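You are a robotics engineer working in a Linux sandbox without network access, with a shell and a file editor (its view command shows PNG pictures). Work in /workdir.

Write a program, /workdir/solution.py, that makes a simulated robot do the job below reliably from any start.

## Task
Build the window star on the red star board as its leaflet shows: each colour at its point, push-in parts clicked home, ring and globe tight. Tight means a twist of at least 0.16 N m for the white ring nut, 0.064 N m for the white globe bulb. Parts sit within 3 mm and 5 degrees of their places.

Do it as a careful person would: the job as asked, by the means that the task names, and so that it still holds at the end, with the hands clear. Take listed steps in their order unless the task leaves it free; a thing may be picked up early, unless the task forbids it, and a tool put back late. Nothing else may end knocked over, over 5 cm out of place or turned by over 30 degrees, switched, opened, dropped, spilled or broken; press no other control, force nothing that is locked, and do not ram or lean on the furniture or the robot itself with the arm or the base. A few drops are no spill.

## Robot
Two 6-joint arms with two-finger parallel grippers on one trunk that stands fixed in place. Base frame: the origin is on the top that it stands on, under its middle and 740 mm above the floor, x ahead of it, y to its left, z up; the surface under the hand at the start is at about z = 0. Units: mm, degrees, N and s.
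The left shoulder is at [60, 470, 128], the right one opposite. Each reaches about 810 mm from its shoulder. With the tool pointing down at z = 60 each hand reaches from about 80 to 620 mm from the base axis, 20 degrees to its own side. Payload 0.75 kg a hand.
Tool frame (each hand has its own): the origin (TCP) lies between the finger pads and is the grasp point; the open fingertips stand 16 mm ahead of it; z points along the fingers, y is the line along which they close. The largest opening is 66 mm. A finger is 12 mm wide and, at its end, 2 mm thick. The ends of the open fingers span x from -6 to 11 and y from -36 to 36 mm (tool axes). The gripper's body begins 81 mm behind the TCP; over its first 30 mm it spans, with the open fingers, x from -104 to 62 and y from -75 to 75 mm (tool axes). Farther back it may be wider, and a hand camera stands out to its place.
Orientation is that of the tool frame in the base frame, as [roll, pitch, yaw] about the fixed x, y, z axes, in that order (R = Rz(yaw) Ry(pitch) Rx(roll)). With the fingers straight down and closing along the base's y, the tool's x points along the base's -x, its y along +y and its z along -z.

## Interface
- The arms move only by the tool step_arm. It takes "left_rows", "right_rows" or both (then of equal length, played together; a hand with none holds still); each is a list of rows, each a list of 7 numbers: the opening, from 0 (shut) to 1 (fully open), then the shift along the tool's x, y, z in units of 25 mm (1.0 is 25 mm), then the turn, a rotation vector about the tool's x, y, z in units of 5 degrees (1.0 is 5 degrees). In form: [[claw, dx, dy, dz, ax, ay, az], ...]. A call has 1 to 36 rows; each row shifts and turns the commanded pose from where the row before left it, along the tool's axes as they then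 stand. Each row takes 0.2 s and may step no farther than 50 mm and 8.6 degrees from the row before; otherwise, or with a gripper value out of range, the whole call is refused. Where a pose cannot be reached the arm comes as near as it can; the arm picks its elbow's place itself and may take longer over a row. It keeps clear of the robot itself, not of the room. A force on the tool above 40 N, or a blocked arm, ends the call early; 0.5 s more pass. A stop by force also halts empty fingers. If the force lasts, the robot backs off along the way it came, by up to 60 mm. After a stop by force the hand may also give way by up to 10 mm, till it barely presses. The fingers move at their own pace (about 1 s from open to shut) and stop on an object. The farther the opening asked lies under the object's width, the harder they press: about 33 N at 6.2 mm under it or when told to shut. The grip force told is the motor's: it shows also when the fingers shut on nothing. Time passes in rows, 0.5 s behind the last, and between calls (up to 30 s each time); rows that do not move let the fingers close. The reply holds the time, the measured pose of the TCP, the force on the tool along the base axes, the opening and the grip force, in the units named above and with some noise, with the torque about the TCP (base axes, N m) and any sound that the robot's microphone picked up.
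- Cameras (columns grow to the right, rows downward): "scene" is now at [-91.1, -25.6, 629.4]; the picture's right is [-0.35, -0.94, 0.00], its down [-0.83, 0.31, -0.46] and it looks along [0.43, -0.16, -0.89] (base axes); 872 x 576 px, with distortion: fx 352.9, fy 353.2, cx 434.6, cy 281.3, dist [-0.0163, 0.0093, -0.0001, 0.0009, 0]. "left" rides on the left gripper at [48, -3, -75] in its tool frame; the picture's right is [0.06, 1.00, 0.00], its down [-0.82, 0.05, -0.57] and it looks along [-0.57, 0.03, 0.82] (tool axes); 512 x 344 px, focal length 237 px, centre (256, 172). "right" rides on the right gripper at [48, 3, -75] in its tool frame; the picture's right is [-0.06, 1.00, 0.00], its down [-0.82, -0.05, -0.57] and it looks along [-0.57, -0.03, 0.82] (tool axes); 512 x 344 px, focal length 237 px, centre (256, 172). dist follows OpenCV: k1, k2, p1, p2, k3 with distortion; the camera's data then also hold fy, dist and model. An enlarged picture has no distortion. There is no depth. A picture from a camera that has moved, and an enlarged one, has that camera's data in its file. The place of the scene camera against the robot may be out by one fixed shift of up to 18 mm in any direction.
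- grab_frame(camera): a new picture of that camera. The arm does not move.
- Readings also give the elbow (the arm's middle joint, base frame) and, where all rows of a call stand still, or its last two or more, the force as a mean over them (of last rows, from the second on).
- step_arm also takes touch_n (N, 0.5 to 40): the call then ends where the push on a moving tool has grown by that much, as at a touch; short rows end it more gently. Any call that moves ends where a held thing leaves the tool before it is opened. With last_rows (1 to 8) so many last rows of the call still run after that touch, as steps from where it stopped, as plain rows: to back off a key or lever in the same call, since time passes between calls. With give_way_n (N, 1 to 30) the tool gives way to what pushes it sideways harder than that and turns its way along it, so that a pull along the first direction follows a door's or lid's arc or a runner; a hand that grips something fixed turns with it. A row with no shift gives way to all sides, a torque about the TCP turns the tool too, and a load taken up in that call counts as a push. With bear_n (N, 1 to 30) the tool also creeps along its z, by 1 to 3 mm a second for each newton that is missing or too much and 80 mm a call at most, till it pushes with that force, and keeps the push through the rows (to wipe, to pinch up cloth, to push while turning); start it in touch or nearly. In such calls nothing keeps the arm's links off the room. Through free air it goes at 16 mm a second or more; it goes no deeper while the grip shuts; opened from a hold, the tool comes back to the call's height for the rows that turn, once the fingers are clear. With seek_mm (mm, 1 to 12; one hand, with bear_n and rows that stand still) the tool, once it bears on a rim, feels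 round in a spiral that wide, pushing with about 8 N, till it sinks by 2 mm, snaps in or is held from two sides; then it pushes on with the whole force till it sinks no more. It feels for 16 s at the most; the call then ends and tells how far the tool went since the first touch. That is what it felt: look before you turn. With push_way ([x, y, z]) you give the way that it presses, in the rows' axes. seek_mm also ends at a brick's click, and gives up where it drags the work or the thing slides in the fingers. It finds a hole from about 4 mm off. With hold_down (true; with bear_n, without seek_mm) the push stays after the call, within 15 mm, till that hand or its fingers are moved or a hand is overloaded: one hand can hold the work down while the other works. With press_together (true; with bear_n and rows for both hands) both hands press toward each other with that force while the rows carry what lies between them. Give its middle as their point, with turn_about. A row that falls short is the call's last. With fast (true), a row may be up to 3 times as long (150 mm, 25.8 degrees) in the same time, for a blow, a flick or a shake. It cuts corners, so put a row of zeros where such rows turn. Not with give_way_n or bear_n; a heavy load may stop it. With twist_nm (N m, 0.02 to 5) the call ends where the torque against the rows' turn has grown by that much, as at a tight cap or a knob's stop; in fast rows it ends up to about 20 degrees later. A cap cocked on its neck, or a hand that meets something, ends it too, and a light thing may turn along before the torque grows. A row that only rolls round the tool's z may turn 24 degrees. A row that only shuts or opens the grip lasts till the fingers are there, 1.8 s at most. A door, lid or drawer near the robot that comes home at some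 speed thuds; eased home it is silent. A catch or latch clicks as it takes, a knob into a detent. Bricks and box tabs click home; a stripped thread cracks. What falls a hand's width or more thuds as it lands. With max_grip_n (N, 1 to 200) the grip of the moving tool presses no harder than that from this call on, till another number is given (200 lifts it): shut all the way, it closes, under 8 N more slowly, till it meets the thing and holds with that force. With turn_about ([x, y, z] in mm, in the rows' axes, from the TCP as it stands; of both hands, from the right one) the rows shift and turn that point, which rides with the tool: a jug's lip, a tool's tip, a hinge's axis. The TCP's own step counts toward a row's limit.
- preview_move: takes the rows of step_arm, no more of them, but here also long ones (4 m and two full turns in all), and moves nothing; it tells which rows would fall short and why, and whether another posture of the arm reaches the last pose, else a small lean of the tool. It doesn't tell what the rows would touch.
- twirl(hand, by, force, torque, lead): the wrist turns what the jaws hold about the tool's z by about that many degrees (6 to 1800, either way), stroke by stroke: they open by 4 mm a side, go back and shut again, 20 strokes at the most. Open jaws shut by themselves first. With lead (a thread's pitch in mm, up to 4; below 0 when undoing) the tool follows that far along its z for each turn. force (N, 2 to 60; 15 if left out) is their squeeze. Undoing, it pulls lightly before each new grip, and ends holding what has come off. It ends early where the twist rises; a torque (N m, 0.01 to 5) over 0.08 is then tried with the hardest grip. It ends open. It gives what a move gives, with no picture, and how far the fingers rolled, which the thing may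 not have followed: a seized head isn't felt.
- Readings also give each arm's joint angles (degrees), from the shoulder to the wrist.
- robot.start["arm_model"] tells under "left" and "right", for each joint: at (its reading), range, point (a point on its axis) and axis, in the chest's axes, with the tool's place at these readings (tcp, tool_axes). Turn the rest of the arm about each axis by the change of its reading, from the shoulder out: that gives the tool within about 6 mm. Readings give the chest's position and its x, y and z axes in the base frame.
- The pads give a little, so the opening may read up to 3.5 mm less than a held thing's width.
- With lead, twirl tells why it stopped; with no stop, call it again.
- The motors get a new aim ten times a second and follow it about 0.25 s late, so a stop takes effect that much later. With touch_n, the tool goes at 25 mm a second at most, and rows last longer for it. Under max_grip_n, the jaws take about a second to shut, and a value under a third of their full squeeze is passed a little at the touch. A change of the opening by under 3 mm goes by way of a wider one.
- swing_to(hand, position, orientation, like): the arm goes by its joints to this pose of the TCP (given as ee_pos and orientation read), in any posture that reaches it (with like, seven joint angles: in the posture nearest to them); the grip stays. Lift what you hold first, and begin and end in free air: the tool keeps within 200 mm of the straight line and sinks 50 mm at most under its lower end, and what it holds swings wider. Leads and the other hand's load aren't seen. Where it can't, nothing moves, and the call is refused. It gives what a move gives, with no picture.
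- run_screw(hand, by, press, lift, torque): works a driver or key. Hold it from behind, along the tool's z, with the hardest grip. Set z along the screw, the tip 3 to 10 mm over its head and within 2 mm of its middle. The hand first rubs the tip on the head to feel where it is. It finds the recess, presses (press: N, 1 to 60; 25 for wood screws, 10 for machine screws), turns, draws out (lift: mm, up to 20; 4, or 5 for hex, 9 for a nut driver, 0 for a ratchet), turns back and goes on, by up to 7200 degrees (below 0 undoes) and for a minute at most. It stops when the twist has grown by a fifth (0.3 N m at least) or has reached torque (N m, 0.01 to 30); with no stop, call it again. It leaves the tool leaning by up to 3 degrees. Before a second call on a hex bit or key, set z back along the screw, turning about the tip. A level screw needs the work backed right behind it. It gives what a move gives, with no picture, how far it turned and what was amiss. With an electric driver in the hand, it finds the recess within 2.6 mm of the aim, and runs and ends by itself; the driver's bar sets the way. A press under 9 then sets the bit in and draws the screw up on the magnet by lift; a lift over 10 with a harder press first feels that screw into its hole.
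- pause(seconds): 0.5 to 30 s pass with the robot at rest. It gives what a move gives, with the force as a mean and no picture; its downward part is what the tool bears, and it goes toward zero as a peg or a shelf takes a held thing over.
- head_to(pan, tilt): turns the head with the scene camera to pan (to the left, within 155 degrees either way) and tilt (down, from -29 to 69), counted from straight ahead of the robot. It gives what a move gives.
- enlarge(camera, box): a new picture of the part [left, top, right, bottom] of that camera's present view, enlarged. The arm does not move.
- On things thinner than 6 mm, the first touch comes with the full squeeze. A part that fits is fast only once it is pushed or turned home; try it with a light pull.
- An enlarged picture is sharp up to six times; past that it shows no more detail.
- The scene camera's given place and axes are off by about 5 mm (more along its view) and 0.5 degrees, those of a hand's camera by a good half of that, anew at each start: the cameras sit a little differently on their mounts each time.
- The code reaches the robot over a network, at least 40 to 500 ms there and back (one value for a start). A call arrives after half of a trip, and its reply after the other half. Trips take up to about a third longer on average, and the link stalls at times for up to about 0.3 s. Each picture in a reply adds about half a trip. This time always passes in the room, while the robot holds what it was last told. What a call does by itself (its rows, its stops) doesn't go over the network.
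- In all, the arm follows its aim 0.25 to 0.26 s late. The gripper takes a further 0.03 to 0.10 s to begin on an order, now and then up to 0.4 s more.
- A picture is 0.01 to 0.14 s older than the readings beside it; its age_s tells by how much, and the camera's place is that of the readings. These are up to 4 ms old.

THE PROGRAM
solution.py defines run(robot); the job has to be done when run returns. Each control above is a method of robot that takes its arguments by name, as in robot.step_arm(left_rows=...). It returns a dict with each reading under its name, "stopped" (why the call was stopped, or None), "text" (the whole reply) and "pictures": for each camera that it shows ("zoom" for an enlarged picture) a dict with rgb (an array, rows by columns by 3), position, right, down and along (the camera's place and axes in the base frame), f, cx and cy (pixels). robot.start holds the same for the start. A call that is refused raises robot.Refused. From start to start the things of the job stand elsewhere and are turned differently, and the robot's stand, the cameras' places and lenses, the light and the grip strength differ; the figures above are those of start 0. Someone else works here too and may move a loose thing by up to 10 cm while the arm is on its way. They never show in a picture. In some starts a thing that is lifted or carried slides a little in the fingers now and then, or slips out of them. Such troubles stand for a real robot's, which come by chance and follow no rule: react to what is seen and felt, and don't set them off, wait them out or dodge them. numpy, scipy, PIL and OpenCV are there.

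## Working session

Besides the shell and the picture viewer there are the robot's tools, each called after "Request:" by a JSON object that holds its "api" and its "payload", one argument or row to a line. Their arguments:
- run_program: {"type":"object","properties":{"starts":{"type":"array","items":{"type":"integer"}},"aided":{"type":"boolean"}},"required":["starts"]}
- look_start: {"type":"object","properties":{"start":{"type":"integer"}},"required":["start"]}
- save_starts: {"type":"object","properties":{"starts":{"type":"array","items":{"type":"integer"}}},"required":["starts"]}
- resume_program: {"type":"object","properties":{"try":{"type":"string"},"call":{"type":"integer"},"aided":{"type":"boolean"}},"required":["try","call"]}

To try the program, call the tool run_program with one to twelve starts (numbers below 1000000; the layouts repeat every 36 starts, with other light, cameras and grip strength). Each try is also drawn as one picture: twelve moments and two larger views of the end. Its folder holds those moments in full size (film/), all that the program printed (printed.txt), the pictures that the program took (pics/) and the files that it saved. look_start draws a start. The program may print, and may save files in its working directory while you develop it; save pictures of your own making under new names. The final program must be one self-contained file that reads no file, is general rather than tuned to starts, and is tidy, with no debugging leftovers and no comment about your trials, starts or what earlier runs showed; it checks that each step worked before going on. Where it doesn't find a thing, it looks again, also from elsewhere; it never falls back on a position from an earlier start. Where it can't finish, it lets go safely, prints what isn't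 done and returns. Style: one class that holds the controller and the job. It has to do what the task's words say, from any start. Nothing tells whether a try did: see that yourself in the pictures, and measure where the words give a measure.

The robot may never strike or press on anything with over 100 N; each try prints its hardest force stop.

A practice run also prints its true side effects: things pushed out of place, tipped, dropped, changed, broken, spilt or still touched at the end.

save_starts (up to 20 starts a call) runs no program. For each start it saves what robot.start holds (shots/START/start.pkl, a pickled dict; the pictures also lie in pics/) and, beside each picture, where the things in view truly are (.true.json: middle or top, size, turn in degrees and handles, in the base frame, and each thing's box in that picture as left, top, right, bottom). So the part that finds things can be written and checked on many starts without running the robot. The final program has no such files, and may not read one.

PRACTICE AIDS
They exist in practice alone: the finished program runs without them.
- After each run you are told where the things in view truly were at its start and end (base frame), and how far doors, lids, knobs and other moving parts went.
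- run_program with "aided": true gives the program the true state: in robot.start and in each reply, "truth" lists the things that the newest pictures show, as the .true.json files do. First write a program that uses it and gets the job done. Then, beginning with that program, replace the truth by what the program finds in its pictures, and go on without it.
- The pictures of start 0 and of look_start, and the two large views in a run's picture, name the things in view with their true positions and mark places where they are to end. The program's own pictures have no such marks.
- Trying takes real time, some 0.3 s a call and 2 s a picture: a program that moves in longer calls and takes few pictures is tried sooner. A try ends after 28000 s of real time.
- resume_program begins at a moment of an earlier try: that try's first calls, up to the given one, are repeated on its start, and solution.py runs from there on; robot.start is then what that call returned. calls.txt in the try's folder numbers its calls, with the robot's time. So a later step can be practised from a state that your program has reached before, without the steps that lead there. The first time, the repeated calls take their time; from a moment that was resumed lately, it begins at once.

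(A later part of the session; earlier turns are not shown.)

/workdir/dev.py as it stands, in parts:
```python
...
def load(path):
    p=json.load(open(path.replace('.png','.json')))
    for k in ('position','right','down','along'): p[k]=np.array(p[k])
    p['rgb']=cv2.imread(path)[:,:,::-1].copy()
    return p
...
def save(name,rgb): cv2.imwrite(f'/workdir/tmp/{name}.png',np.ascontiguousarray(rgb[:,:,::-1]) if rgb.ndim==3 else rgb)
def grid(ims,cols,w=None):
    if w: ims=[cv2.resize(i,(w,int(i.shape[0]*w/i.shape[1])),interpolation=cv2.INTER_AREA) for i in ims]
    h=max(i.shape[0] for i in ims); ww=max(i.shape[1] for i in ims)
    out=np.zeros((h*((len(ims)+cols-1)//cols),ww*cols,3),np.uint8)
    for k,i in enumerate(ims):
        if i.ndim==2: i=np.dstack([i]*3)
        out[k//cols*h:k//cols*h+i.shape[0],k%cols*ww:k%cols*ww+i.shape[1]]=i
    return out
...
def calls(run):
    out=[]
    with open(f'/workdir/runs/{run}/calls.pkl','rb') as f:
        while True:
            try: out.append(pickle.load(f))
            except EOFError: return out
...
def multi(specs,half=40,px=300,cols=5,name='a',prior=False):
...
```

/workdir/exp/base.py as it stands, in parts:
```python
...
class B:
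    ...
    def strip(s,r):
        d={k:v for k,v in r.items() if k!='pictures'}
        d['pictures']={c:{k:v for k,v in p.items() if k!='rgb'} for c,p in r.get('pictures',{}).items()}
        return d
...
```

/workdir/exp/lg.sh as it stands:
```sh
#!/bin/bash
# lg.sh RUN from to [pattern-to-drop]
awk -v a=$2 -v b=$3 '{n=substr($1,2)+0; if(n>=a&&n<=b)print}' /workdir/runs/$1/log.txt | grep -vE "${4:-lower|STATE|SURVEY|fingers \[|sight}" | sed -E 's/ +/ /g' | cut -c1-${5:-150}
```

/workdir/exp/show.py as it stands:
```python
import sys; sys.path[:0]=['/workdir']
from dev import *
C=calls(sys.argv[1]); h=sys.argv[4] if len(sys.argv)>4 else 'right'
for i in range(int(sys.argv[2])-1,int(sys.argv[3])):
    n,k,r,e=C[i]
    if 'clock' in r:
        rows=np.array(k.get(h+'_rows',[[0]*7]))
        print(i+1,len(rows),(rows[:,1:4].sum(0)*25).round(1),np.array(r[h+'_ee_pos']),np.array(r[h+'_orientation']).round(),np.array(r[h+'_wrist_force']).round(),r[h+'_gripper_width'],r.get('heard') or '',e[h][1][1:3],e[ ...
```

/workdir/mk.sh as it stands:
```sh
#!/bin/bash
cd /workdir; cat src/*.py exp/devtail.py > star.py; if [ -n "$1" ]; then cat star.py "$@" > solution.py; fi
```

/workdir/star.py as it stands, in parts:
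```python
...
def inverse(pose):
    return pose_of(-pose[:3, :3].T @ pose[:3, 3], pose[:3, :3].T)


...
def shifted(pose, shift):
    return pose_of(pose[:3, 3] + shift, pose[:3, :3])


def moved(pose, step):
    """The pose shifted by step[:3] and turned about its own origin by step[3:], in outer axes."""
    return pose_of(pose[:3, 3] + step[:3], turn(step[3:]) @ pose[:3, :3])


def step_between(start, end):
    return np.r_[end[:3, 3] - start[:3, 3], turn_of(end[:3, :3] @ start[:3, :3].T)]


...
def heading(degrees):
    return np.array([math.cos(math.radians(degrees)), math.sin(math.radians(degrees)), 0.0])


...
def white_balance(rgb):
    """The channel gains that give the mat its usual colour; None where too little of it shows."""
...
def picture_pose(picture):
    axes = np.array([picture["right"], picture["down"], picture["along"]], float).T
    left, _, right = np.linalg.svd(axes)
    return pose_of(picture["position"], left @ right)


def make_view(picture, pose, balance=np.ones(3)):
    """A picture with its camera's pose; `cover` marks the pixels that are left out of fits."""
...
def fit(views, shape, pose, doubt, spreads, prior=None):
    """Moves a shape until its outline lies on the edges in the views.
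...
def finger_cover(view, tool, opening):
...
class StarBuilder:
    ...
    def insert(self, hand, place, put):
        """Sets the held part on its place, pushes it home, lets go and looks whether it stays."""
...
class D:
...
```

View /workdir/tmp/a.png

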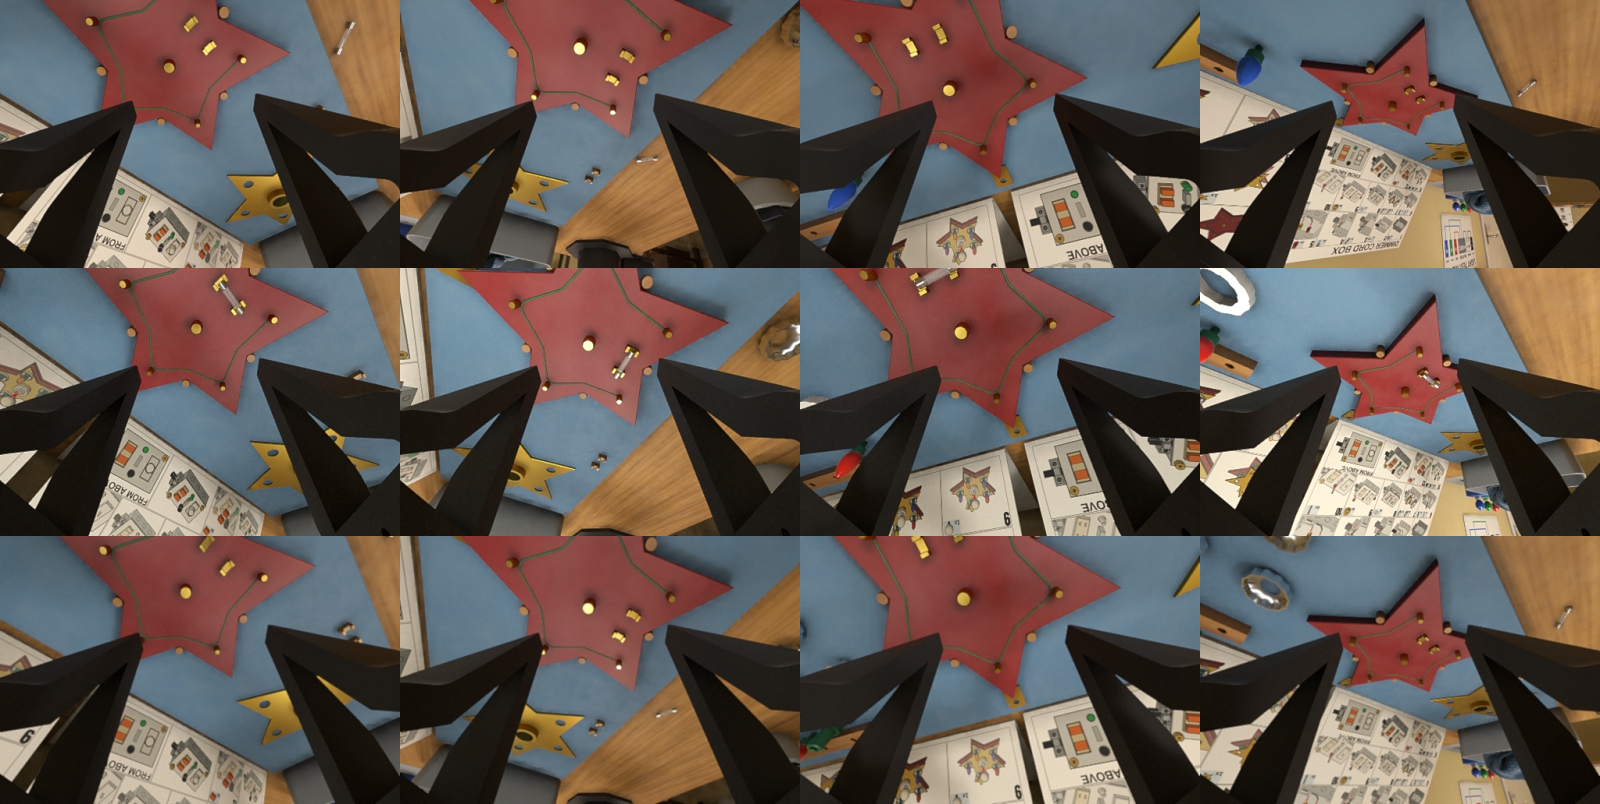

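```bash
cd /workdir && exp/lg.sh 025_start52 0 175 'lower|STATE|SURVEY' 170 | head -150
```

```text
[0 0s] DROPS {3: 0.32574371497806487, 14: 0.9241625505885186, 13: 0.560657247554881}
[7 5s] board [371.56 -71.85 -1.33] [ 0.09 0.6 -0.23] 0.86
[14 5s] PLAN fuse right 0.29 [193.08 26.68 3.2 ] tilts 90 0 0 open 22 rest None merit 1.04 0
[16 19s] fingers [ 1.59 1.76 -1.8 0.04 -0. -0.14] 0.98
[16 19s] sight [ 9.89 -24.43 -1.87 -3.22 -1.17 3.91] 0.91 103.63
[18 22s] fingers [ 0.04 -0.02 -0.07 0.06 0.02 -0.05] 1.0
[18 22s] sight [ 0.79 0.84 -0.97 -0.02 -0.7 -0.25] 0.96 112.42
[20 27s] fingers [-0.01 0.08 -0.03 -0.01 -0.12 0.02] 1.0
[20 27s] sight [-0.46 0.3 0.59 -0.06 -0.11 -0.01] 0.95 99.57
[22 30s] fingers [-0.08 -0.01 0.07 -0.06 -0.11 -0.05] 0.93
[22 30s] sight [ 1.65 0.11 1.3 0.23 -0.16 -0.16] 0.93 155.78
[24 32s] look fuse [-0.64 -0.28 -0.93 -0.04 0.02 1.42] 0.95 err [-0.2 -0.2 -0.7] tilt 90/0
[30 39s] last [-0.48 -1.06 -1.09] 5.61
[33 44s] grip 4.9 [ 3.71 -0. 3.99 0.16 0.57 0.34] err [-0.2 -2.2 -2.7] tilt 90/0
[36 48s] sight [-0.2 -0.97 0.43 -0.02 0. 0.1 ] 0.95 40.1
[37 48s] held [ 0.24 -0.03 -2.35 -0.01 2.37 -0.21] 0.61 err [-0.3 -0.3 -0.3] tilt 93/1
[42 54s] push 0.0 [0.44 0.49 7.35] -0.25 T [334, -85, 37] 2 90
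[43 55s] push 0.0 [0.27 0.51 5.66] 0.93 T [334, -85, 35] 2 90
[44 56s] push 0.0 [0.48 0.08 4.24] 2.11 T [334, -85, 34] 2 90
[45 56s] push 0.0 [0.47 0.14 2.81] 4.86 T [334, -85, 32] 3 90
[46 57s] push 0.0 [0.46 0.24 2.81] 3.34 T [334, -85, 32] 3 90
[47 58s] push 2.0 [0.46 0.24 2.81] 6.85 T [334, -85, 32] 3 90
[48 59s] push 4.0 [0.44 0.15 2.32] 9.37 T [334, -85, 32] 2 90
[49 60s] push 6.0 [0.45 0.17 2.32] 13.97 T [334, -85, 32] 3 90
[50 60s] push 10.0 [0.44 0.08 2.33] 17.66 T [334, -85, 32] 3 90
[51 61s] push 14.0 [0.44 0.08 2.33] 24.1 T [334, -85, 32] 3 90
[52 62s] push 18.0 [ 0.44 -0.02 2.33] 29.96 T [334, -85, 32] 3 90
[53 63s] push 22.0 [0.54 0.01 2.34] 35.22 T [334, -85, 32] 3 90
[53 63s] PRESSED fuse 0 2.34 0
[57 67s] sight [-2.41 0.8 3.64 0.13 -0.15 0.34] 0.36 14.54
[58 67s] held [ 0.11 0.03 -0.09 -0.02 0.55 -0.26] 0.62 err [-0.5 -0. 0.3] tilt 93/1
[60 70s] HELD UP [ 1.36 -1.64 -6.53] 4.76
[61 70s] push 0.0 [-1.34 1.67 13.45] 3.26 T [332, -83, 43] 3 90
[62 71s] push 2.0 [-1.35 1.58 12.55] 6.73 T [332, -83, 42] 3 90
[63 72s] push 2.0 [-1.33 1.58 12.45] 7.97 T [332, -83, 42] 3 90
[64 73s] push 4.0 [-1.33 1.78 12.45] 10.26 T [332, -83, 41] 3 90
[65 74s] push 6.0 [-1.32 1.8 12.36] 12.0 T [332, -83, 41] 3 90
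[65 74s] PRESSED fuse 1 12.36 0
[69 77s] sight [-2.46 -1.15 3. 0.21 0.04 0.01] 0.33 13.36
[70 77s] held [-0. 0.03 -0.05 -0. 0. -0.05] 0.67 err [-0.1 0.3 0.1] tilt 93/0
[73 81s] HELD UP [-0.25 -0.78 -6.67] 4.88
[74 82s] push 0.0 [ 0.36 0.88 13.47] 5.22 T [334, -85, 43] 3 90
[75 82s] push 2.0 [ 0.36 0.78 13.27] 6.76 T [334, -85, 42] 3 90
[76 83s] push 4.0 [ 0.48 0.76 12.86] 11.18 T [334, -85, 42] 3 90
[76 83s] PRESSED fuse 2 12.86 0
[80 87s] sight [-3.46 -1.28 4.58 0.1 0.09 -0.17] 0.46 16.54
[81 87s] held [-0.13 -0. 0.43 0. 0. 0.02] 0.58 err [0. 0.3 0.2] tilt 93/1
[83 90s] HELD UP [-0.3 -0.44 -6.61] 7.58
[84 91s] push 0.0 [ 0.39 0.45 13.66] 6.47 T [335, -83, 43] 3 90
[85 92s] push 2.0 [ 0.39 0.39 13.67] 12.03 T [335, -83, 43] 3 90
[85 92s] PRESSED fuse 3 13.67 0
[89 94s] sight [ 1.95 0.48 1.51 -0.09 0.76 -0.18] 0.37 15.53
[90 94s] held [-0.13 0.01 0.13 -0.01 -0.39 -0.17] 0.64 err [ 0.3 -0. -0.1] tilt 93/1
[92 98s] HELD UP [-0.16 -0.37 -6.76] 4.49
[93 98s] push 0.0 [ 0.25 0.82 13.68] 5.81 T [332, -84, 44] 3 89
[94 99s] push 2.0 [ 0.2 1.14 13.8 ] 7.7 T [332, -84, 43] 2 89
[95 100s] push 4.0 [ 0.31 1.32 13.71] 11.95 T [332, -84, 43] 3 89
[95 100s] PRESSED fuse 4 13.71 0
[99 104s] sight [-3.52 -1.09 4.13 0.12 0.12 -0.13] 0.45 17.54
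[100 104s] held [-0.08 -0. 0.3 0. -0. 0.02] 0.6 err [ 0.1 0.5 -1. ] tilt 93/1
[102 107s] HELD UP [ 0.21 -0.6 -5.96] 4.2
[103 108s] push 0.0 [-0.1 0.6 12.97] 9.37 T [335, -86, 43] 2 90
[104 108s] push 2.0 [-0.13 0.51 12.92] 13.53 T [335, -86, 43] 2 90
[104 108s] PRESSED fuse 5 12.92 0
[106 110s] PRINT glass fuse: the part does not go home.
[106 110s] TROUBLE fuse the part does not go home
[113 119s] push 0.0 [0.79 0.67 3.35] 0.69 T [179, 36, 8] 2 90
[114 120s] push 0.0 [1. 0.27 2.04] 0.03 T [180, 36, 7] 2 90
[115 121s] push 0.0 [ 0.52 -0.43 -0.26] -0.28 T [179, 35, 4] 2 90
[116 122s] push 0.0 [ 0.81 -0.45 -0.87] 4.03 T [179, 35, 4] 2 90
[130 133s] PLAN fuse right 1.09 [178.47 48.78 3.2 ] tilts 90 0 0 open 22 rest None merit 1.05 0
[132 148s] look fuse [-0.38 0.03 -1.89 -0.09 0. 0.26] 0.95 err [ 0.4 0.2 -1.7] tilt 90/0
[138 154s] last [-0.35 0.07 -2.02] 5.74
[141 159s] grip 4.9 [ 2.13 -0. 2.42 0.11 0.55 0.07] err [-0.6 0.2 -2.7] tilt 90/1
[144 167s] sight [-1.68 -1.18 -1.53 0.08 -0.68 -0.13] 0.3 9.99
[145 167s] held [-3.52 -0.2 5.34 0. -4.29 -0.2 ] 0.65 err [-0. -3.1 -6.3] tilt 88/2
[150 172s] push 0.0 [ 0.37 -0.07 7.94] 1.66 T [334, -82, 44] 5 -90
[151 173s] push 0.0 [0.06 0.1 7.42] 5.15 T [334, -81, 44] 5 -90
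[152 174s] push 2.0 [0.23 0.41 7.23] 9.25 T [334, -81, 43] 5 -90
[153 175s] push 4.0 [0.25 0.54 7.25] 11.52 T [334, -81, 43] 5 -90
[153 175s] PRESSED fuse 0 7.25 0
[157 178s] sight [-1.1 -0.95 -2.83 0.09 -0.32 0.22] 0.22 7.64
[158 178s] held [ 0.15 0.01 -0.34 0.01 -0. -0.13] 0.66 err [-0.1 -3.8 -5.8] tilt 86/1
[163 184s] push 0.0 [-0.04 -0.43 7.7 ] 4.04 T [333, -82, 44] 5 -90
[164 185s] push 0.0 [ 0.2 -0.45 7.69] 4.1 T [334, -82, 44] 5 -90
[165 186s] push 2.0 [ 0.47 -0.34 7.51] 10.09 T [334, -82, 43] 5 -90
[166 186s] push 4.0 [ 0.47 -0.34 7.51] 12.29 T [334, -82, 43] 5 -90
[166 186s] PRESSED fuse 1 7.51 0
[170 190s] sight [-0.72 -0.58 -3.03 0.13 -0.42 0.11] 0.27 9.51
[171 190s] held [-0.45 -0.03 0.8 -0. -1.51 -0.03] 0.7 err [ 0.2 -3.8 -6.9] tilt 85/1
```

```bash
cd /workdir && cat runs/025_start52/printed.txt | tail -20; ls runs/025_start52/pics | grep right.png | head -20; python -c "
from dev import *
fs=sorted(glob.glob(f'runs/025_start52/pics/*_right.png'))[5:11]
print(fs)
save('a',grid([load(f)['rgb'] for f in fs],3,512))
"; python exp/show.py 025_start52 50 60
```

```text
000_right.png
018_right.png
020_right.png
023_right.png
025_right.png
042_right.png
067_right.png
081_right.png
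093_right.png
104_right.png
115_right.png
169_right.png
183_right.png
197_right.png
214_right.png
238_right.png
253_right.png
311_right.png
321_right.png
333_right.png
['runs/025_start52/pics/042_right.png', 'runs/025_start52/pics/067_right.png', 'runs/025_start52/pics/081_right.png', 'runs/025_start52/pics/093_right.png', 'runs/025_start52/pics/104_right.png', 'runs/025_start52/pics/115_right.png']
50 1 [2.2 2.3 7. ] [337.5 -81.8  44.5] [-178.    0.  -86.] [ 1.  1. 20.] 4.9  [-0.7  0.2] [-1.  1.  1.] 
51 1 [2.  2.6 6.9] [337.5 -81.8  44.5] [-178.    0.  -86.] [ 0.  2. 26.] 4.9  [-0.7  0.2] [-0.8  1.   1. ] 
52 1 [2.  2.6 6.9] [337.5 -81.9  44.5] [-178.    0.  -86.] [-0. -1. 32.] 4.9  [-0.7  0.2] [-0.6  1.   1. ] 
53 1 [1.9 2.7 6.9] [337.6 -81.9  44.5] [-178.    0.  -86.] [-3. -4. 36.] 4.9  [-0.7  0.2] [-0.3  1.   1. ] 
54 5 [-19.3 -18.8 -63.4] [337.1 -81.2  45.7] [-178.    0.  -86.] [-1. -1. -7.] 4.9  [-0.7  0.2] [0. 0. 0.] 
55 2 [ -3.1  -2.5 -26.5] [340.3 -78.5  73.2] [-177.    2.  -86.] [ 1.  1. -5.] 4.9  [-0.7  0.2] [ 0. -1. -1.] 
56 2 [ 6.3  6.2 16.9] [338.8 -83.8  69.8] [-178.   -3.  -86.] [-5. -8. -2.] 4.9  [0.28 0.52] [ 1.  1. -1.] 
59 4 [1.6 0.1 6.4] [336.1 -79.9  57.6] [-179.    0.  -86.] [ 4.  7. -1.] 4.9  [0.53 0.59] [-1. -1.  1.] 
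60 2 [ 3.   0.4 15.4] [335.9 -79.7  55.2] [-179.    1.  -86.] [0. 2. 7.] 4.9  [0.57 0.92] [-1.  1.  1.] 
```

View /workdir/tmp/a.png

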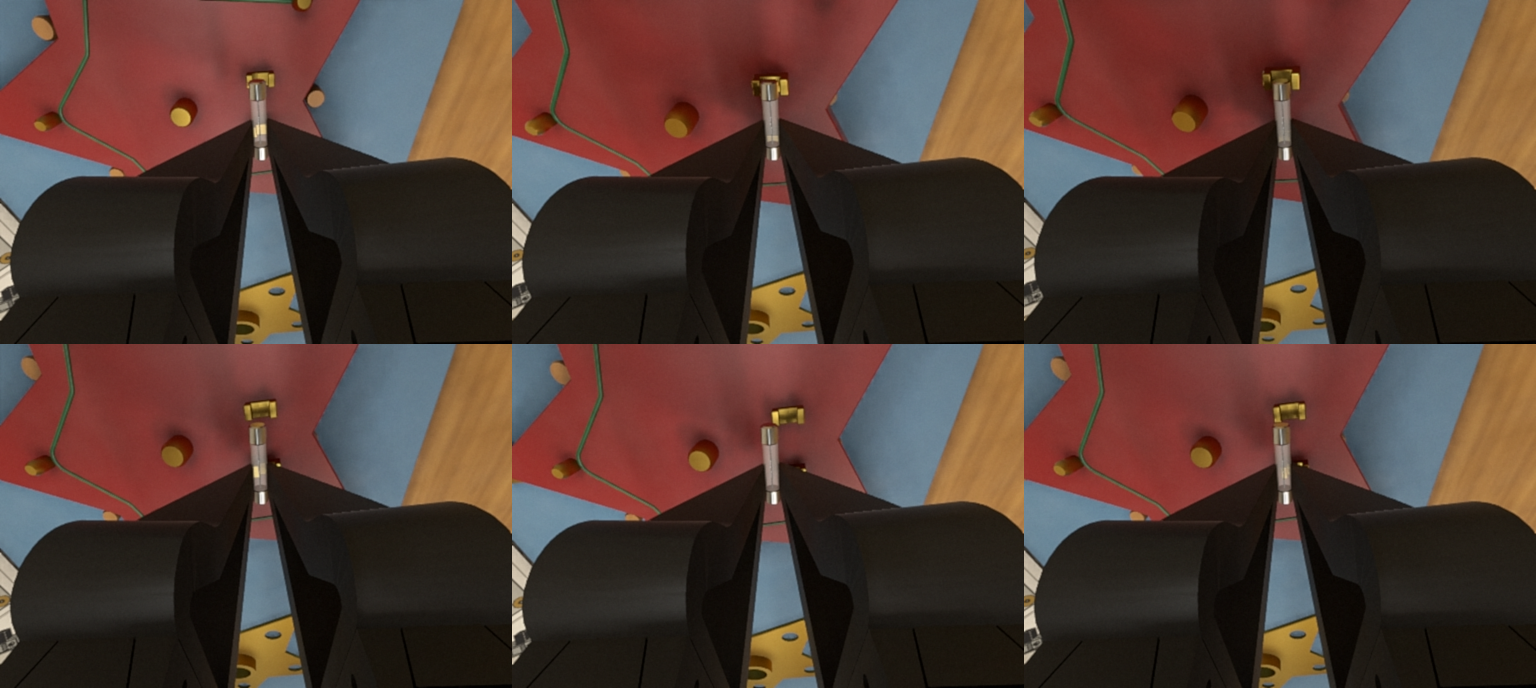

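```bash
cd /workdir
cat > exp/cap.py <<'E'
import sys; sys.path.insert(0,'/workdir')
from dev import *
import star as S, time
S.D.note=lambda *a:None
rng=np.random.default_rng(0)
data=[]
for run in sorted(glob.glob('runs/02[45]_start*')):
    r=run[5:]; C=calls(r)
    st=pickle.load(open(sorted(glob.glob(run+'/state*.pkl'),key=lambda f:int(f.split('state')[-1][:-4]))[0],'rb'))
    hand=[c[1]['camera'] for c in C if c[0]=='grab_frame' and c[1]['camera']!='scene'][0]
    f=sorted(glob.glob(f'{run}/pics/???_{hand}.png'))[1]
    p=load(f); arm=st['arms'][hand]
    read=S.shifted(S.picture_pose(p),-arm['camera_shift'])@S.inverse(arm['mount'])
    v=S.make_view(p,read@arm['mount']); v['cover']=S.finger_cover(v,read,66)
    v['rgb']*=S.white_balance(v['rgb']).astype(np.float32)
    data.append((r,v,st['board']))
def multi_fit(v,board,doubt=6):
    best={'count':0,'share':0}; n=0
    for d,a in [(0,0)]+[(d,a) for d in (22,44) for a in range(0,360,60 if d<30 else 30)]:
        f=S.fit([v],S.BOARD,S.shifted(board,d*S.heading(a)),doubt*np.array([3,3,3,.7,.7,.7]),[8,5,3,2,1,.6,.6]); n+=1
        if f['count']>best['count']: best=f
        if best['share']>.85: break
    return best,n
if __name__=='__main__':
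  for r,v,board in data:
    t=time.time(); f,n=multi_fit(v,board); dt=time.time()-t
    true=f['pose']; ok1=ok2=0; ns=[]; sh=[]
    for k in range(20):
        cam=S.moved(v['pose'],rng.normal(size=6)*[12,12,4,4,4,5]); b=cam@S.inverse(v['pose'])@true
        g,m=multi_fit(v,b); e=np.abs(S.step_between(true,g['pose'])).max()
        ok2+=e<1.5; ns.append(m)
        if e>=1.5: sh.append((round(g['share'],2),round(e,1)))
    print(r,S.step_between(board,true).round(1),round(f['share'],2),n,round(dt,2),'|',ok2,np.mean(np.array(ns)==1),max(ns),sh)
E
./mk.sh; python exp/cap.py
```

```text
024_start0 [-0.1 -3.1 -3.3 -0.6 -1.   0.9] 0.94 1 0.02 | 20 0.3 7 []
024_start11 [-6.1 -1.  -2.3  0.7  3.6  0.9] 0.94 1 0.03 | 20 0.35 18 []
024_start12 [ 8.9 -8.4 -4.6  1.1 -1.5 -0.5] 0.9 1 0.03 | 19 0.45 19 [(np.float64(0.54), np.float64(16.4))]
024_start14 [ 6.6 14.4 -7.4  0.9  0.3 -0.7] 0.9 1 0.03 | 20 0.45 17 []
024_start15 [ 7.3  1.8  4.9 -1.  -3.1  1.1] 0.91 1 0.02 | 20 0.3 16 []
024_start16 [  9.2 -18.4  -3.1  -3.2  -0.9   3.6] 0.95 1 0.02 | 20 0.35 13 []
024_start17 [10.6  1.7 -4.1 -1.8 -0.8 -0.6] 0.88 1 0.02 | 20 0.55 16 []
024_start3 [ 15.3 -17.3  -4.5  -3.3  -1.9  -0.5] 0.95 1 0.04 | 20 0.55 9 []
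024_start4 [  0.2 -15.5  -7.5  -2.8  -1.6   0.2] 0.93 1 0.02 | 19 0.25 19 [(np.float64(0.37), np.float64(32.8))]
024_start5 [-1.5  4.5 -3.1  2.1 -1.   0.1] 0.95 1 0.05 | 18 0.15 19 [(np.float64(0.4), np.float64(38.2)), (np.float64(0.47), np.float64(18.0))]
024_start6 [-6.2 -5.1 -1.8  0.2  1.5  4. ] 0.92 1 0.04 | 19 0.35 19 [(np.float64(0.47), np.float64(37.1))]
024_start9 [ 5.3 -0.3 -5.7  2.6  1.5 -3.7] 0.93 1 0.05 | 18 0.3 19 [(np.float64(0.39), np.float64(25.6)), (np.float64(0.42), np.float64(14.9))]
025_start37 [-11.    9.9  -1.3  -0.2   1.6   1.2] 0.91 1 0.05 | 17 0.25 19 [(np.float64(0.41), np.float64(37.4)), (np.float64(0.74), np.float64(1.8)), (np.float64(0.34), np.float64(16.9))]
025_start38 [ 2.7 -4.6 -2.5 -1.2  0.4  2.3] 0.89 1 0.02 | 20 0.25 15 []
025_start39 [ 22.2 -23.4  -2.3  -3.5  -2.7  -0.1] 0.89 2 0.04 | 20 0.25 14 []
025_start40 [11.1 -5.  -2.5 -1.7 -1.2  0.9] 0.93 1 0.02 | 20 0.4 15 []
025_start43 [-12.6   7.5   8.1   3.1   1.4   0.1] 0.94 1 0.02 | 17 0.3 19 [(np.float64(0.44), np.float64(19.6)), (np.float64(0.45), np.float64(20.3)), (np.float64(0.37), np.float64(53.0))]
025_start44 [ -0.8 -14.8   1.5   0.1   0.2   2.6] 0.95 1 0.02 | 20 0.4 11 []
025_start46 [-9.6 20.9  3.5  4.7  3.3 -3.9] 0.91 1 0.02 | 20 0.4 18 []
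025_start49 [-3.1 -0.2  5.5 -0.6  2.4 -2.1] 0.94 1 0.02 | 18 0.35 19 [(np.float64(0.32), np.float64(17.0)), (np.float64(0.39), np.float64(17.9))]
025_start50 [ 8.2  1.5  0.6  1.8  1.3 -0.6] 0.94 1 0.02 | 19 0.45 19 [(np.float64(0.41), np.float64(23.7))]
025_start51 [  2.5 -19.6   2.8  -0.7  -2.8   0.3] 0.93 6 0.08 | 16 0.35 19 [(np.float64(0.47), np.float64(18.0)), (np.float64(0.47), np.float64(17.9)), (np.float64(0.53), np.float64(9.4)), (np.float64(0.48), np.float64(14.2))]
025_start52 [  7.6 -24.6  -0.1  -3.2  -1.2   4. ] 0.92 1 0.02 | 20 0.15 17 []
025_start53 [ 5.3 -2.  -2.6 -0.9 -0.2 -0.5] 0.9 1 0.03 | 19 0.3 19 [(np.float64(0.46), np.float64(44.3))]
```

```bash
cd /workdir && cat > exp/gripstat.py <<'E'
import glob,re,sys,numpy as np
from collections import defaultdict
np.set_printoptions(precision=1,suppress=True,linewidth=200)
st=defaultdict(list); sh=[]; pr=[]
for f in sorted(sum([glob.glob(f'/workdir/runs/{r}_start*/log.txt') for r in sys.argv[1:]],[])):
    kind=None; lastload=0
    for l in open(f):
        w=l.split(']',1)[-1].split()
        if not w: continue
        if w[0] in('PLAN','AGAIN'): kind=w[1]
        if w[0] in('lower','last','HELD'): lastload=float(w[-1])
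        if w[0]=='grip':
            v=[float(x) for x in re.findall(r'-?\d+\.?\d*',l.split('grip')[1].split(']')[0])]
            st[kind if kind not in('yellow','red','blue','orange','purple') else 'bulb'].append((v[1],v[3],lastload))
        if w[0]=='sight': sh.append((float(w[-2]),float(w[-1])))
        if w[0]=='PRESSED' and w[4]=='0' and w[1] not in('cup','star','nut','globe') and float(w[3])<7: pr.append((f.split('/')[-2],l.strip()))
for k,v in st.items():
    v=np.array(v); e=v[:,2]>2
    print(k,len(v),'eased',e.sum(),'x sd',v[~e,0].std().round(2),'max',abs(v[~e,0]).max(),'z',v[~e,1].mean().round(2),v[~e,1].std().round(2)); print('   eased x',v[e,0],'\n   z',v[e,1])
sh=np.array(sh); print(np.histogram(sh[sh[:,1]>=30,0],np.arange(0,1.05,.1))[0], (sh[:,1]<30).mean())
for p in pr: print(*p)
E
python exp/gripstat.py 024 025
```

```text
fuse 36 eased 29 x sd 0.8 max 1.55 z 0.29 0.7
   eased x [ 1.2  1.7  1.8  0.3 -0.5  0.4  0.   0.8 -0.6  0.4  0.9 -0.4  0.9 -0.6  0.9  1.2 -0.2  2.2  0.   2.9  2.   0.4  0.8  0.4  3.7  2.1  1.8  1.9  0.1] 
   z [4.5 0.7 2.6 1.2 2.3 1.7 1.1 3.6 3.2 4.4 4.5 2.9 8.1 6.5 3.7 1.  1.8 1.4 1.2 1.1 2.  3.4 3.8 3.9 4.  2.4 1.  2.  2.8]
holder 31 eased 0 x sd 1.04 max 2.84 z -0.97 0.96
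   eased x [] 
   z []
sleeve 126 eased 0 x sd 0.94 max 2.72 z -0.84 0.75
   eased x [] 
   z []
star 24 eased 2 x sd 0.72 max 1.7 z -0.39 0.5
   eased x [-1.9  1. ] 
   z [-0.4  1.5]
nut 28 eased 1 x sd 0.8 max 2.08 z -0.68 0.67
   eased x [0.2] 
   z [-0.3]
cup 126 eased 2 x sd 0.92 max 2.72 z -0.76 0.78
   eased x [-0.7  0.1] 
   z [0.9 1.9]
bulb 130 eased 2 x sd 0.95 max 2.74 z -0.77 0.78
   eased x [-0.6  3.3] 
   z [1.5 7.3]
globe 23 eased 2 x sd 0.65 max 1.4 z -0.84 0.92
   eased x [-1.2 -1.8] 
   z [0.4 2.9]
[  0   0   1   3   1   7   4  67  61 205] 0.08877284595300261
024_start4 [786 1041s] PRESSED purple 0 3.56 0
024_start4 [809 1064s] PRESSED purple 1 3.18 0
025_start39 [113 165s] PRESSED fuse 0 -8.53 0
025_start39 [135 185s] PRESSED fuse 1 -2.28 0
025_start52 [53 63s] PRESSED fuse 0 2.34 0
025_start52 [182 201s] PRESSED fuse 2 6.9 0
```

```bash
cd /workdir && python exp/sumlog.py 025 49 51 | cut -c1-1500; for s in 49 51; do grep -E "DROP|SURVEY|TROUBLE" runs/025_start$s/log.txt | cut -c1-260 | sed -E 's/ +/ /g' | tail -32 | head -14; done
```

```text
49: @362 cup(2 t0/15/15) T:dropped @384 cup(2 t0/15/15) p-0 | @533 cup(28 t180/35/55 >) @556 cup(13 t90/28/62) p-0 | @588 yellow(1 t0/15/15) @590 yellow(1 t0/15/15) p0! | @645 blue(1 t0/15/15) <thud@658> T:dropped T:atthepart T:atthepart T:atthepart T:atthepart T:atthepart T:atthepart T:atthepart T:atthepart T:atthepart T:atthepart T:atthepart T:atthepart T:atthepart T:atthepart ABORT
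51: @72 holder(0 t0/0/0) <thud@94> T:dropped @101 holder(22 t98/15/8 >) @125 holder(11 t98/36/62) p-0! | @183 sleeve(2 t0/15/15) <thud@197> T:dropped @204 sleeve(3 t0/15/15) p1! | @305 sleeve(19 t95/19/14 >) @328 sleeve(10 t96/34/62) p0! | @491 cup(2 t0/15/15) p21 p1 | T:atthepart T:atthepart T:atthepart @777 red(17 t41/16/35) T:whereitwas @788 red(31 t88/12/4 >) T:onthepart @820 red(23 t88/12/4 >) T:whereitwas @829 red(13 t89/1/4 >) @851 red(8 t86/31/55) p1! | @913 orange(5 t0/0/0) <thud@926> T:dropped T:atthepart T:atthepart T:atthepart T:atthepart T:atthepart T:atthepart T:atthepart ABORT
[384 539s] SURVEY 20 yellow [ 466 -552 27] m1.32 t0+; red [ 242 -241 20] m1.26 t88; blue [ 396 -554 27] m1.25 t0+; orange [ 456 -399 38] m1.24 t0; globe [ 302 -577 30] m1.10 t0; purple [ 221 -119 27] m1.10 t0; cup [ 362 -456 18] m1.09 t0; cup [ 3
[657 909s] DROP blue [ 391.85 -551.32 167.4 ]
[659 911s] TROUBLE blue TEST: the held thing left the tool
[671 914s] SURVEY 19 orange [ 456 -399 38] m1.25 t0; globe [ 302 -577 30] m1.11 t0; purple [ 221 -119 27] m1.09 t0
[673 919s] TROUBLE blue no hand can get at the part
[685 924s] SURVEY 19 orange [ 456 -399 38] m1.23 t0; purple [ 221 -119 27] m1.11 t0; globe [ 302 -577 30] m1.08 t0
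[687 931s] TROUBLE blue no hand can get at the part
[699 935s] SURVEY 19 orange [ 456 -399 38] m1.26 t0; globe [ 302 -577 30] m1.11 t0; purple [ 221 -119 27] m1.10 t0
[701 941s] TROUBLE blue no hand can get at the part
[713 946s] SURVEY 19 orange [ 456 -399 38] m1.21 t0; globe [ 302 -577 30] m1.10 t0; purple [ 221 -119 27] m1.09 t0
[715 952s] TROUBLE blue no hand can get at the part
[727 957s] SURVEY 20 orange [ 456 -399 38] m1.28 t0; globe [ 302 -577 30] m1.12 t0; purple [ 221 -119 27] m1.09 t0; blue [ 346 -622 9] m0.68 t86
[729 964s] TROUBLE blue no hand can get at the part
[741 968s] SURVEY 20 orange [ 456 -399 38] m1.23 t0; globe [ 302 -577 30] m1.10 t0; purple [ 221 -119 27] m1.09 t0; blue [ 346 -622 9] m0.58 t86
[196 293s] DROP sleeve [ 273.07 -284.29 229.89]
[198 296s] TROUBLE sleeve TEST: the held thing left the tool
[204 300s] SURVEY 20 yellow [ 348 -422 38] m1.34 t0; orange [ 462 -564 27] m1.27 t0; blue [ 234 -359 27] m1.21 t0; red [ 468 -245 20] m1.21 t86; purple [ 448 -467 38] m1.19 t0; sleeve [ 269 -331 21] m1.18 t95; star [393 218 11] m1.16 t0; cup [ 208
[746 1064s] TROUBLE red no hand can get at the part
[753 1076s] SURVEY 20 orange [ 462 -564 27] m1.27 t0; purple [ 448 -467 38] m1.21 t0; blue [ 234 -359 27] m1.21 t0; red [ 468 -245 20] m1.20 t86; globe [ 353 -558 30] m1.13 t0
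[753 1076s] TROUBLE red no hand can get at the part
[756 1076s] SURVEY 20 orange [ 462 -564 27] m1.26 t0; purple [ 448 -467 38] m1.21 t0; blue [ 233 -359 27] m1.19 t0; globe [ 353 -558 30] m1.13 t0; red [ 468 -245 20] m1.09 t86
[756 1076s] TROUBLE red no hand can get at the part
[759 1076s] SURVEY 20 orange [ 462 -564 27] m1.28 t0; purple [ 448 -466 38] m1.22 t0; blue [ 234 -359 27] m1.19 t0; globe [ 353 -558 30] m1.10 t0; red [ 468 -245 20] m0.98 t86
[779 1136s] TROUBLE red the part is not where it was
[786 1143s] SURVEY 20 orange [ 462 -564 27] m1.28 t0; purple [ 448 -467 38] m1.24 t0; blue [ 234 -359 27] m1.21 t0; globe [ 353 -558 30] m1.12 t0; red [ 468 -245 20] m0.88 t86
[803 1176s] TROUBLE red the fingers did not close on the part
[818 1183s] SURVEY 20 orange [ 462 -564 27] m1.28 t0; purple [ 448 -466 38] m1.21 t0; blue [ 234 -359 27] m1.18 t0; globe [ 353 -557 30] m1.11 t0; red [ 463 -244 20] m0.75 t86
[822 1209s] TROUBLE red the part is not where it was
```

```bash
cd /workdir && exp/lg.sh 025_start51 740 1100 'lower|STATE|push|fingers \[|sight' 210 | head -70; python -c "
from dev import *
multi('025.51:0779_look 025.51:0790_look 025.51:0822_look 025.51:0831_look 025.51:09[4-9]*_round 025.49:0673_round 025.49:0687_round',half=60,px=300,cols=5)
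"
```

```text
[743 1060s] > step_arm {'heard': 'snap'} 
[743 1060s] PRESSED yellow 0 1.09 1
[746 1064s] PRINT red bulb: no hand can get at the part.
[746 1064s] TROUBLE red no hand can get at the part
[753 1076s] SURVEY 20 orange [ 462 -564 27] m1.27 t0; purple [ 448 -467 38] m1.21 t0; blue [ 234 -359 27] m1.21 t0; red [ 468 -245 20] m1.20 t86; globe [ 353 -558 30] m1.13 t0
[753 1076s] PRINT red bulb: no hand can get at the part.
[753 1076s] TROUBLE red no hand can get at the part
[756 1076s] SURVEY 20 orange [ 462 -564 27] m1.26 t0; purple [ 448 -467 38] m1.21 t0; blue [ 233 -359 27] m1.19 t0; globe [ 353 -558 30] m1.13 t0; red [ 468 -245 20] m1.09 t86
[756 1076s] PRINT red bulb: no hand can get at the part.
[756 1076s] TROUBLE red no hand can get at the part
[759 1076s] SURVEY 20 orange [ 462 -564 27] m1.28 t0; purple [ 448 -466 38] m1.22 t0; blue [ 234 -359 27] m1.19 t0; globe [ 353 -558 30] m1.10 t0; red [ 468 -245 20] m0.98 t86
[761 1090s] round red [ 347.54 -421.96 25. ] []
[763 1092s] round red [ 326.69 -393.61 25. ] []
[765 1094s] round red [ 476.69 -392.39 25. ] []
[767 1097s] round red [ 328.02 -558.6 25. ] []
[769 1102s] round red [ 176.7 -394.82 25. ] []
[771 1106s] round red [ 478.02 -557.39 25. ] []
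[773 1110s] round red [ 325.36 -228.61 25. ] [(np.float64(0.73), array([ 457.83, -242.61, 32.9 ]), 'err [-9.4 2.2 12.9] tilt 41/86')]
[775 1113s] round red [ 178.03 -559.81 25. ] []
[777 1118s] round red [ 475.35 -227.4 25. ] [(np.float64(1.28), array([ 467.18, -246.73, 20.32]), 'err [-0. -2. 0.3] tilt 88/86')]
[777 1118s] PLAN red right 17.29 [ 457.83 -242.61 32.9 ] tilts 41 16 35 open 34 rest None merit 0.73 2
[779 1136s] look red [ 4.56 -0.14 2.7 -4.7 8.68 -23.67] 0.46 err [-4.8 2. 15.6] tilt 32/86
[779 1136s] PRINT red bulb: the part is not where it was.
[779 1136s] TROUBLE red the part is not where it was
[786 1143s] SURVEY 20 orange [ 462 -564 27] m1.28 t0; purple [ 448 -467 38] m1.24 t0; blue [ 234 -359 27] m1.21 t0; globe [ 353 -558 30] m1.12 t0; red [ 468 -245 20] m0.88 t86
[788 1148s] round red [ 457.83 -242.61 25. ] [(np.float64(1.18), array([ 467.1 , -246.15, 20.3 ]), 'err [-0.1 -1.4 0.3] tilt 88/86')]
[788 1148s] PLAN red right 31.4 [ 467.1 -246.15 20.3 ] tilts 88 12 4 open 27 rest [179.15 -79.79 9.17] merit 1.18 0
[790 1160s] look red [-0.17 0.25 -0.88 0.87 -0.05 0.34] 0.95 err [-0.3 -1.1 -0.6] tilt 87/86
[800 1172s] HELD UP [-1.78 -1.02 -6.4 ] 7.16
[803 1176s] > step_arm {'stopped': 'stopped in row 1 (right hand): the held thing left the tool; the commanded pose is now the measured one', 'stopped in row 1 (right hand)': 'the held thing left the tool; the 
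[803 1176s] grip 0.0 [ 3.27 -0.01 7.27 -0.32 0.62 0.07] err [-3.3 -2.2 -0.6] tilt 87/88
[803 1176s] PRINT red bulb: the fingers did not close on the part.
[803 1176s] TROUBLE red the fingers did not close on the part
[818 1183s] SURVEY 20 orange [ 462 -564 27] m1.28 t0; purple [ 448 -466 38] m1.21 t0; blue [ 234 -359 27] m1.18 t0; globe [ 353 -557 30] m1.11 t0; red [ 463 -244 20] m0.75 t86
[820 1190s] round red [ 467.1 -246.15 25. ] [(np.float64(1.21), array([ 461.67, -244.54, 20.31]), 'err [-0.5 -0.7 0.3] tilt 88/86')]
[820 1190s] PLAN red right 22.94 [ 461.67 -244.54 20.31] tilts 88 12 4 open 27 rest [179.15 -79.79 9.17] merit 1.21 0
[822 1209s] look red [11.3 -9.6 0.09 1.16 -0.37 12.49] -0.24 
[822 1209s] PRINT red bulb: the part is not where it was.
[822 1209s] TROUBLE red the part is not where it was
[829 1216s] SURVEY 20 orange [ 462 -564 27] m1.28 t0; red [ 472 -157 20] m1.21 t89; purple [ 448 -466 38] m1.21 t0; blue [ 233 -359 27] m1.20 t0; globe [ 353 -558 30] m1.10 t0
[829 1216s] PLAN red right 12.59 [ 471.89 -157.07 20.32] tilts 89 1 4 open 34 rest [179.15 -79.79 9.17] merit 1.21 0
[831 1228s] look red [-0.51 -0.14 -0.86 2.06 -0.4 2.4 ] 1.1 err [ 0.9 -0.5 -0.5] tilt 86/86
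[839 1240s] grip 13.6 [-1.97 -0.02 -1.77 0.44 0.02 0.16] err [ 0.9 -1.5 -0.5] tilt 86/84
[851 1257s] PLAN red right 8.1 [179.15 -79.79 9.17] tilts 86 31 55 open 34 rest None merit 1.0 0
[853 1259s] look red [ 0.52 2.73 -0.22 -0.23 0.02 -0.26] 1.1 err [ 0.8 0. -0.1] tilt 86/86
[859 1266s] last [ 0.17 -0.74 -0.65] 0.45
[861 1270s] grip 17.1 [ 0.3 0.04 -0.44 0. -0.03 -0.36] err [ 0.8 1. -0.1] tilt 86/86
[864 1277s] held [ 0.76 -0.08 0.27 -0.11 0.25 0.16] 0.64 err [ 2. -1.2 0.9] tilt 1/1
[864 1277s] mouth [ 3.23 -1.07 0.2 ] 0.61 50.95
[875 1289s] > step_arm {'heard': 'snap'} 
[875 1289s] PRESSED red 0 0.59 1
[878 1293s] PLAN blue right 0.98 [ 233.5 -358.7 27. ] tilts 0 15 15 open 34 rest None merit 1.2 0
[880 1299s] look blue [-0.25 -0.1 -0.94 -0.05 -0.04 0. ] 0.9 err [ 0.1 -0.1 -0.9] tilt 0/0
[889 1310s] grip 16.5 [ 2.74 -0. 0.86 -0.03 -0.03 0. ] err [ 0.2 -2.1 -0.9] tilt 0/1
[892 1314s] held [ 0.68 0.01 -1. 0.31 -0.37 -0.08] 0.57 err [ 0.9 -0.8 1.1] tilt 1/2
[892 1314s] mouth [1.71 0.52 0.03] 0.74 46.01
[910 1334s] > step_arm {'heard': 'snap'} 
[910 1334s] PRESSED blue 0 1.1 1
[913 1338s] PLAN orange right 4.99 [ 462.31 -563.69 27. ] tilts 0 0 0 open 34 rest None merit 1.28 0
[915 1344s] look orange [-2.06 0.17 -0.64 -0.09 -0.02 0. ] 0.74 
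[921 1351s] last [-0.46 0.73 0.12] 1.09
[923 1355s] grip 15.4 [-0.7 0.01 -2.11 0.11 -0.25 0.32] 
[925 1359s] DROP orange [ 379.72 -437.87 223.99]
[926 1360s] > step_arm {'heard': 'thud'} 
[927 1361s] PRINT orange bulb: TEST: the held thing left the tool.
[927 1361s] TROUBLE orange TEST: the held thing left the tool
[929 1364s] SURVEY 20 orange [ 416 -435 20] m1.30 t86; purple [ 448 -466 38] m1.20 t0; globe [ 353 -557 30] m1.10 t0
[929 1364s] PRINT orange bulb: no hand can get at the part.
[929 1364s] TROUBLE orange no hand can get at the part
[930 1364s] SURVEY 20 orange [ 416 -436 20] m1.29 t86; purple [ 448 -466 38] m1.22 t0; globe [ 353 -558 30] m1.11 t0
```

View /workdir/tmp/a.png

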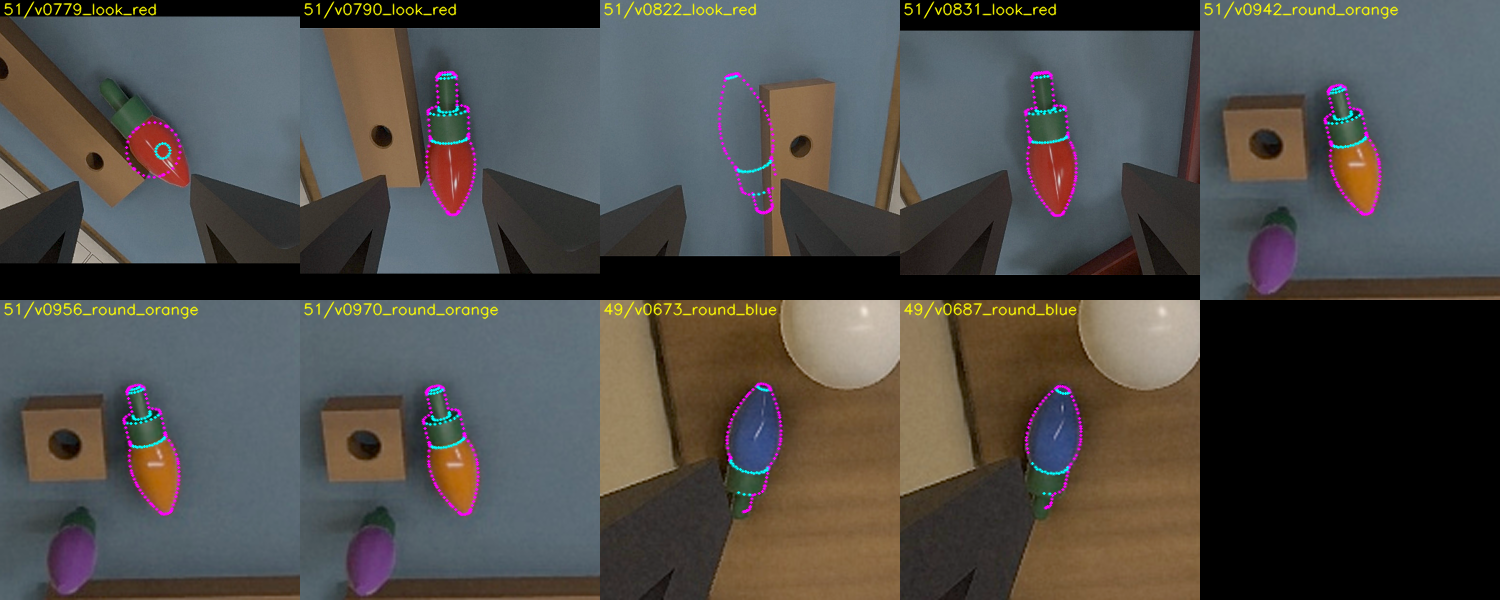

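```bash
cd /workdir && cat ed.py && grep -n '"board"\]\|self\.board' src/*.py | cut -c1-170
```

```text
def sub(p,*pairs):
    p='/workdir/'+p; s=open(p).read()
    for a,b in zip(pairs[::2],pairs[1::2]):
        assert s.count(a)==1,(p,a,s.count(a)); s=s.replace(a,b)
    open(p,'w').write(s)
src/f_plan.py:51:    points = carry(inverse(room["board"]), points)
src/f_plan.py:59:    local = carry(inverse(room["board"]), points)
src/f_plan.py:265:            for spot in sorted(carry(room["board"], SPOTS), key=crowding)[:1 if kind == "star" else 2]
src/fb_find.py:19:    local = carry(inverse(room["board"]), points)
src/g_control.py:18:        self.board = None
src/g_control.py:142:        edge = [carry(self.board, [LEAFLET_FOOT, LEAFLET_END, 0] + turn(Y * LEAFLET_LEAN) @ Z * up) for up in range(0, 310, 15)]
src/g_control.py:143:        studs = [carry(self.board, pin + Z * 30) for pin in (*PINS, 0 * X)]
src/g_control.py:144:        balls += [(*point, 7) for point in edge + studs] + [(*carry(self.board, (-40, y, 30)), 3) for y in (14, -14)]
src/g_control.py:146:        return {"board": self.board, "deck": STAR_TOP if covered else BOARD_TOP, "posts": posts, "balls": np.vstack(balls),
src/g_control.py:226:        if self.board is not None: return  #dev
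src/g_control.py:241:            self.board = pose_of(found["pose"][:3, 3] * [1, 1, 0], turn(Z * bearing(found["pose"][:3, 0])))
src/g_control.py:242:            self.scene_fix, self.last_seen = self.board @ inverse(found["pose"]), self.board[:3, 3]
src/g_control.py:243:            self.arms["right"]["wall"] = carry(self.board, (-350, WALL, 0))[1]
src/g_control.py:252:        found = fit([view], BOARD, self.board, doubt * np.array([3, 3, 3, 0.7, 0.7, 0.7]), spreads)
src/g_control.py:253:        D.note('sight', step_between(self.board, found["pose"]), found["share"], found["count"])  #dev
src/g_control.py:260:            calibrate(arm, self.board)
src/g_control.py:273:            calibrate(arm, self.board)
src/g_control.py:280:        outward = bearing(self.board[:3, 3] - arm["shoulder"])
src/g_control.py:281:        beyond = max(np.linalg.norm((self.board[:3, 3] - arm["shoulder"])[:2]) - 500, 0)
src/g_control.py:283:            position = self.board[:3, 3] - heading(outward) * (back + 0.35 * beyond) + Z * height
src/g_control.py:295:        if self.board is None:
src/g_control.py:323:                view = self.scene_view(carry(self.board, tile) + shift, radius)
src/g_control.py:354:        points = [carry(self.board, (x, y, 20)) for x in (100, -50, -200) for y in range(-480, 400, 165)]
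src/h_job.py:91:            return np.zeros(3) if board is None else carry(board, seat) - carry(self.board, seat)
src/h_job.py:92:        shape, centre = place["socket"][0], carry(self.board, place["socket"][1])
src/h_job.py:152:            seats = [shifted(self.board @ pose, shift) for pose in place["poses"]]
src/h_job.py:297:        goals, best = [self.board @ pose for pose in place["poses"]], NO_PLAN
```

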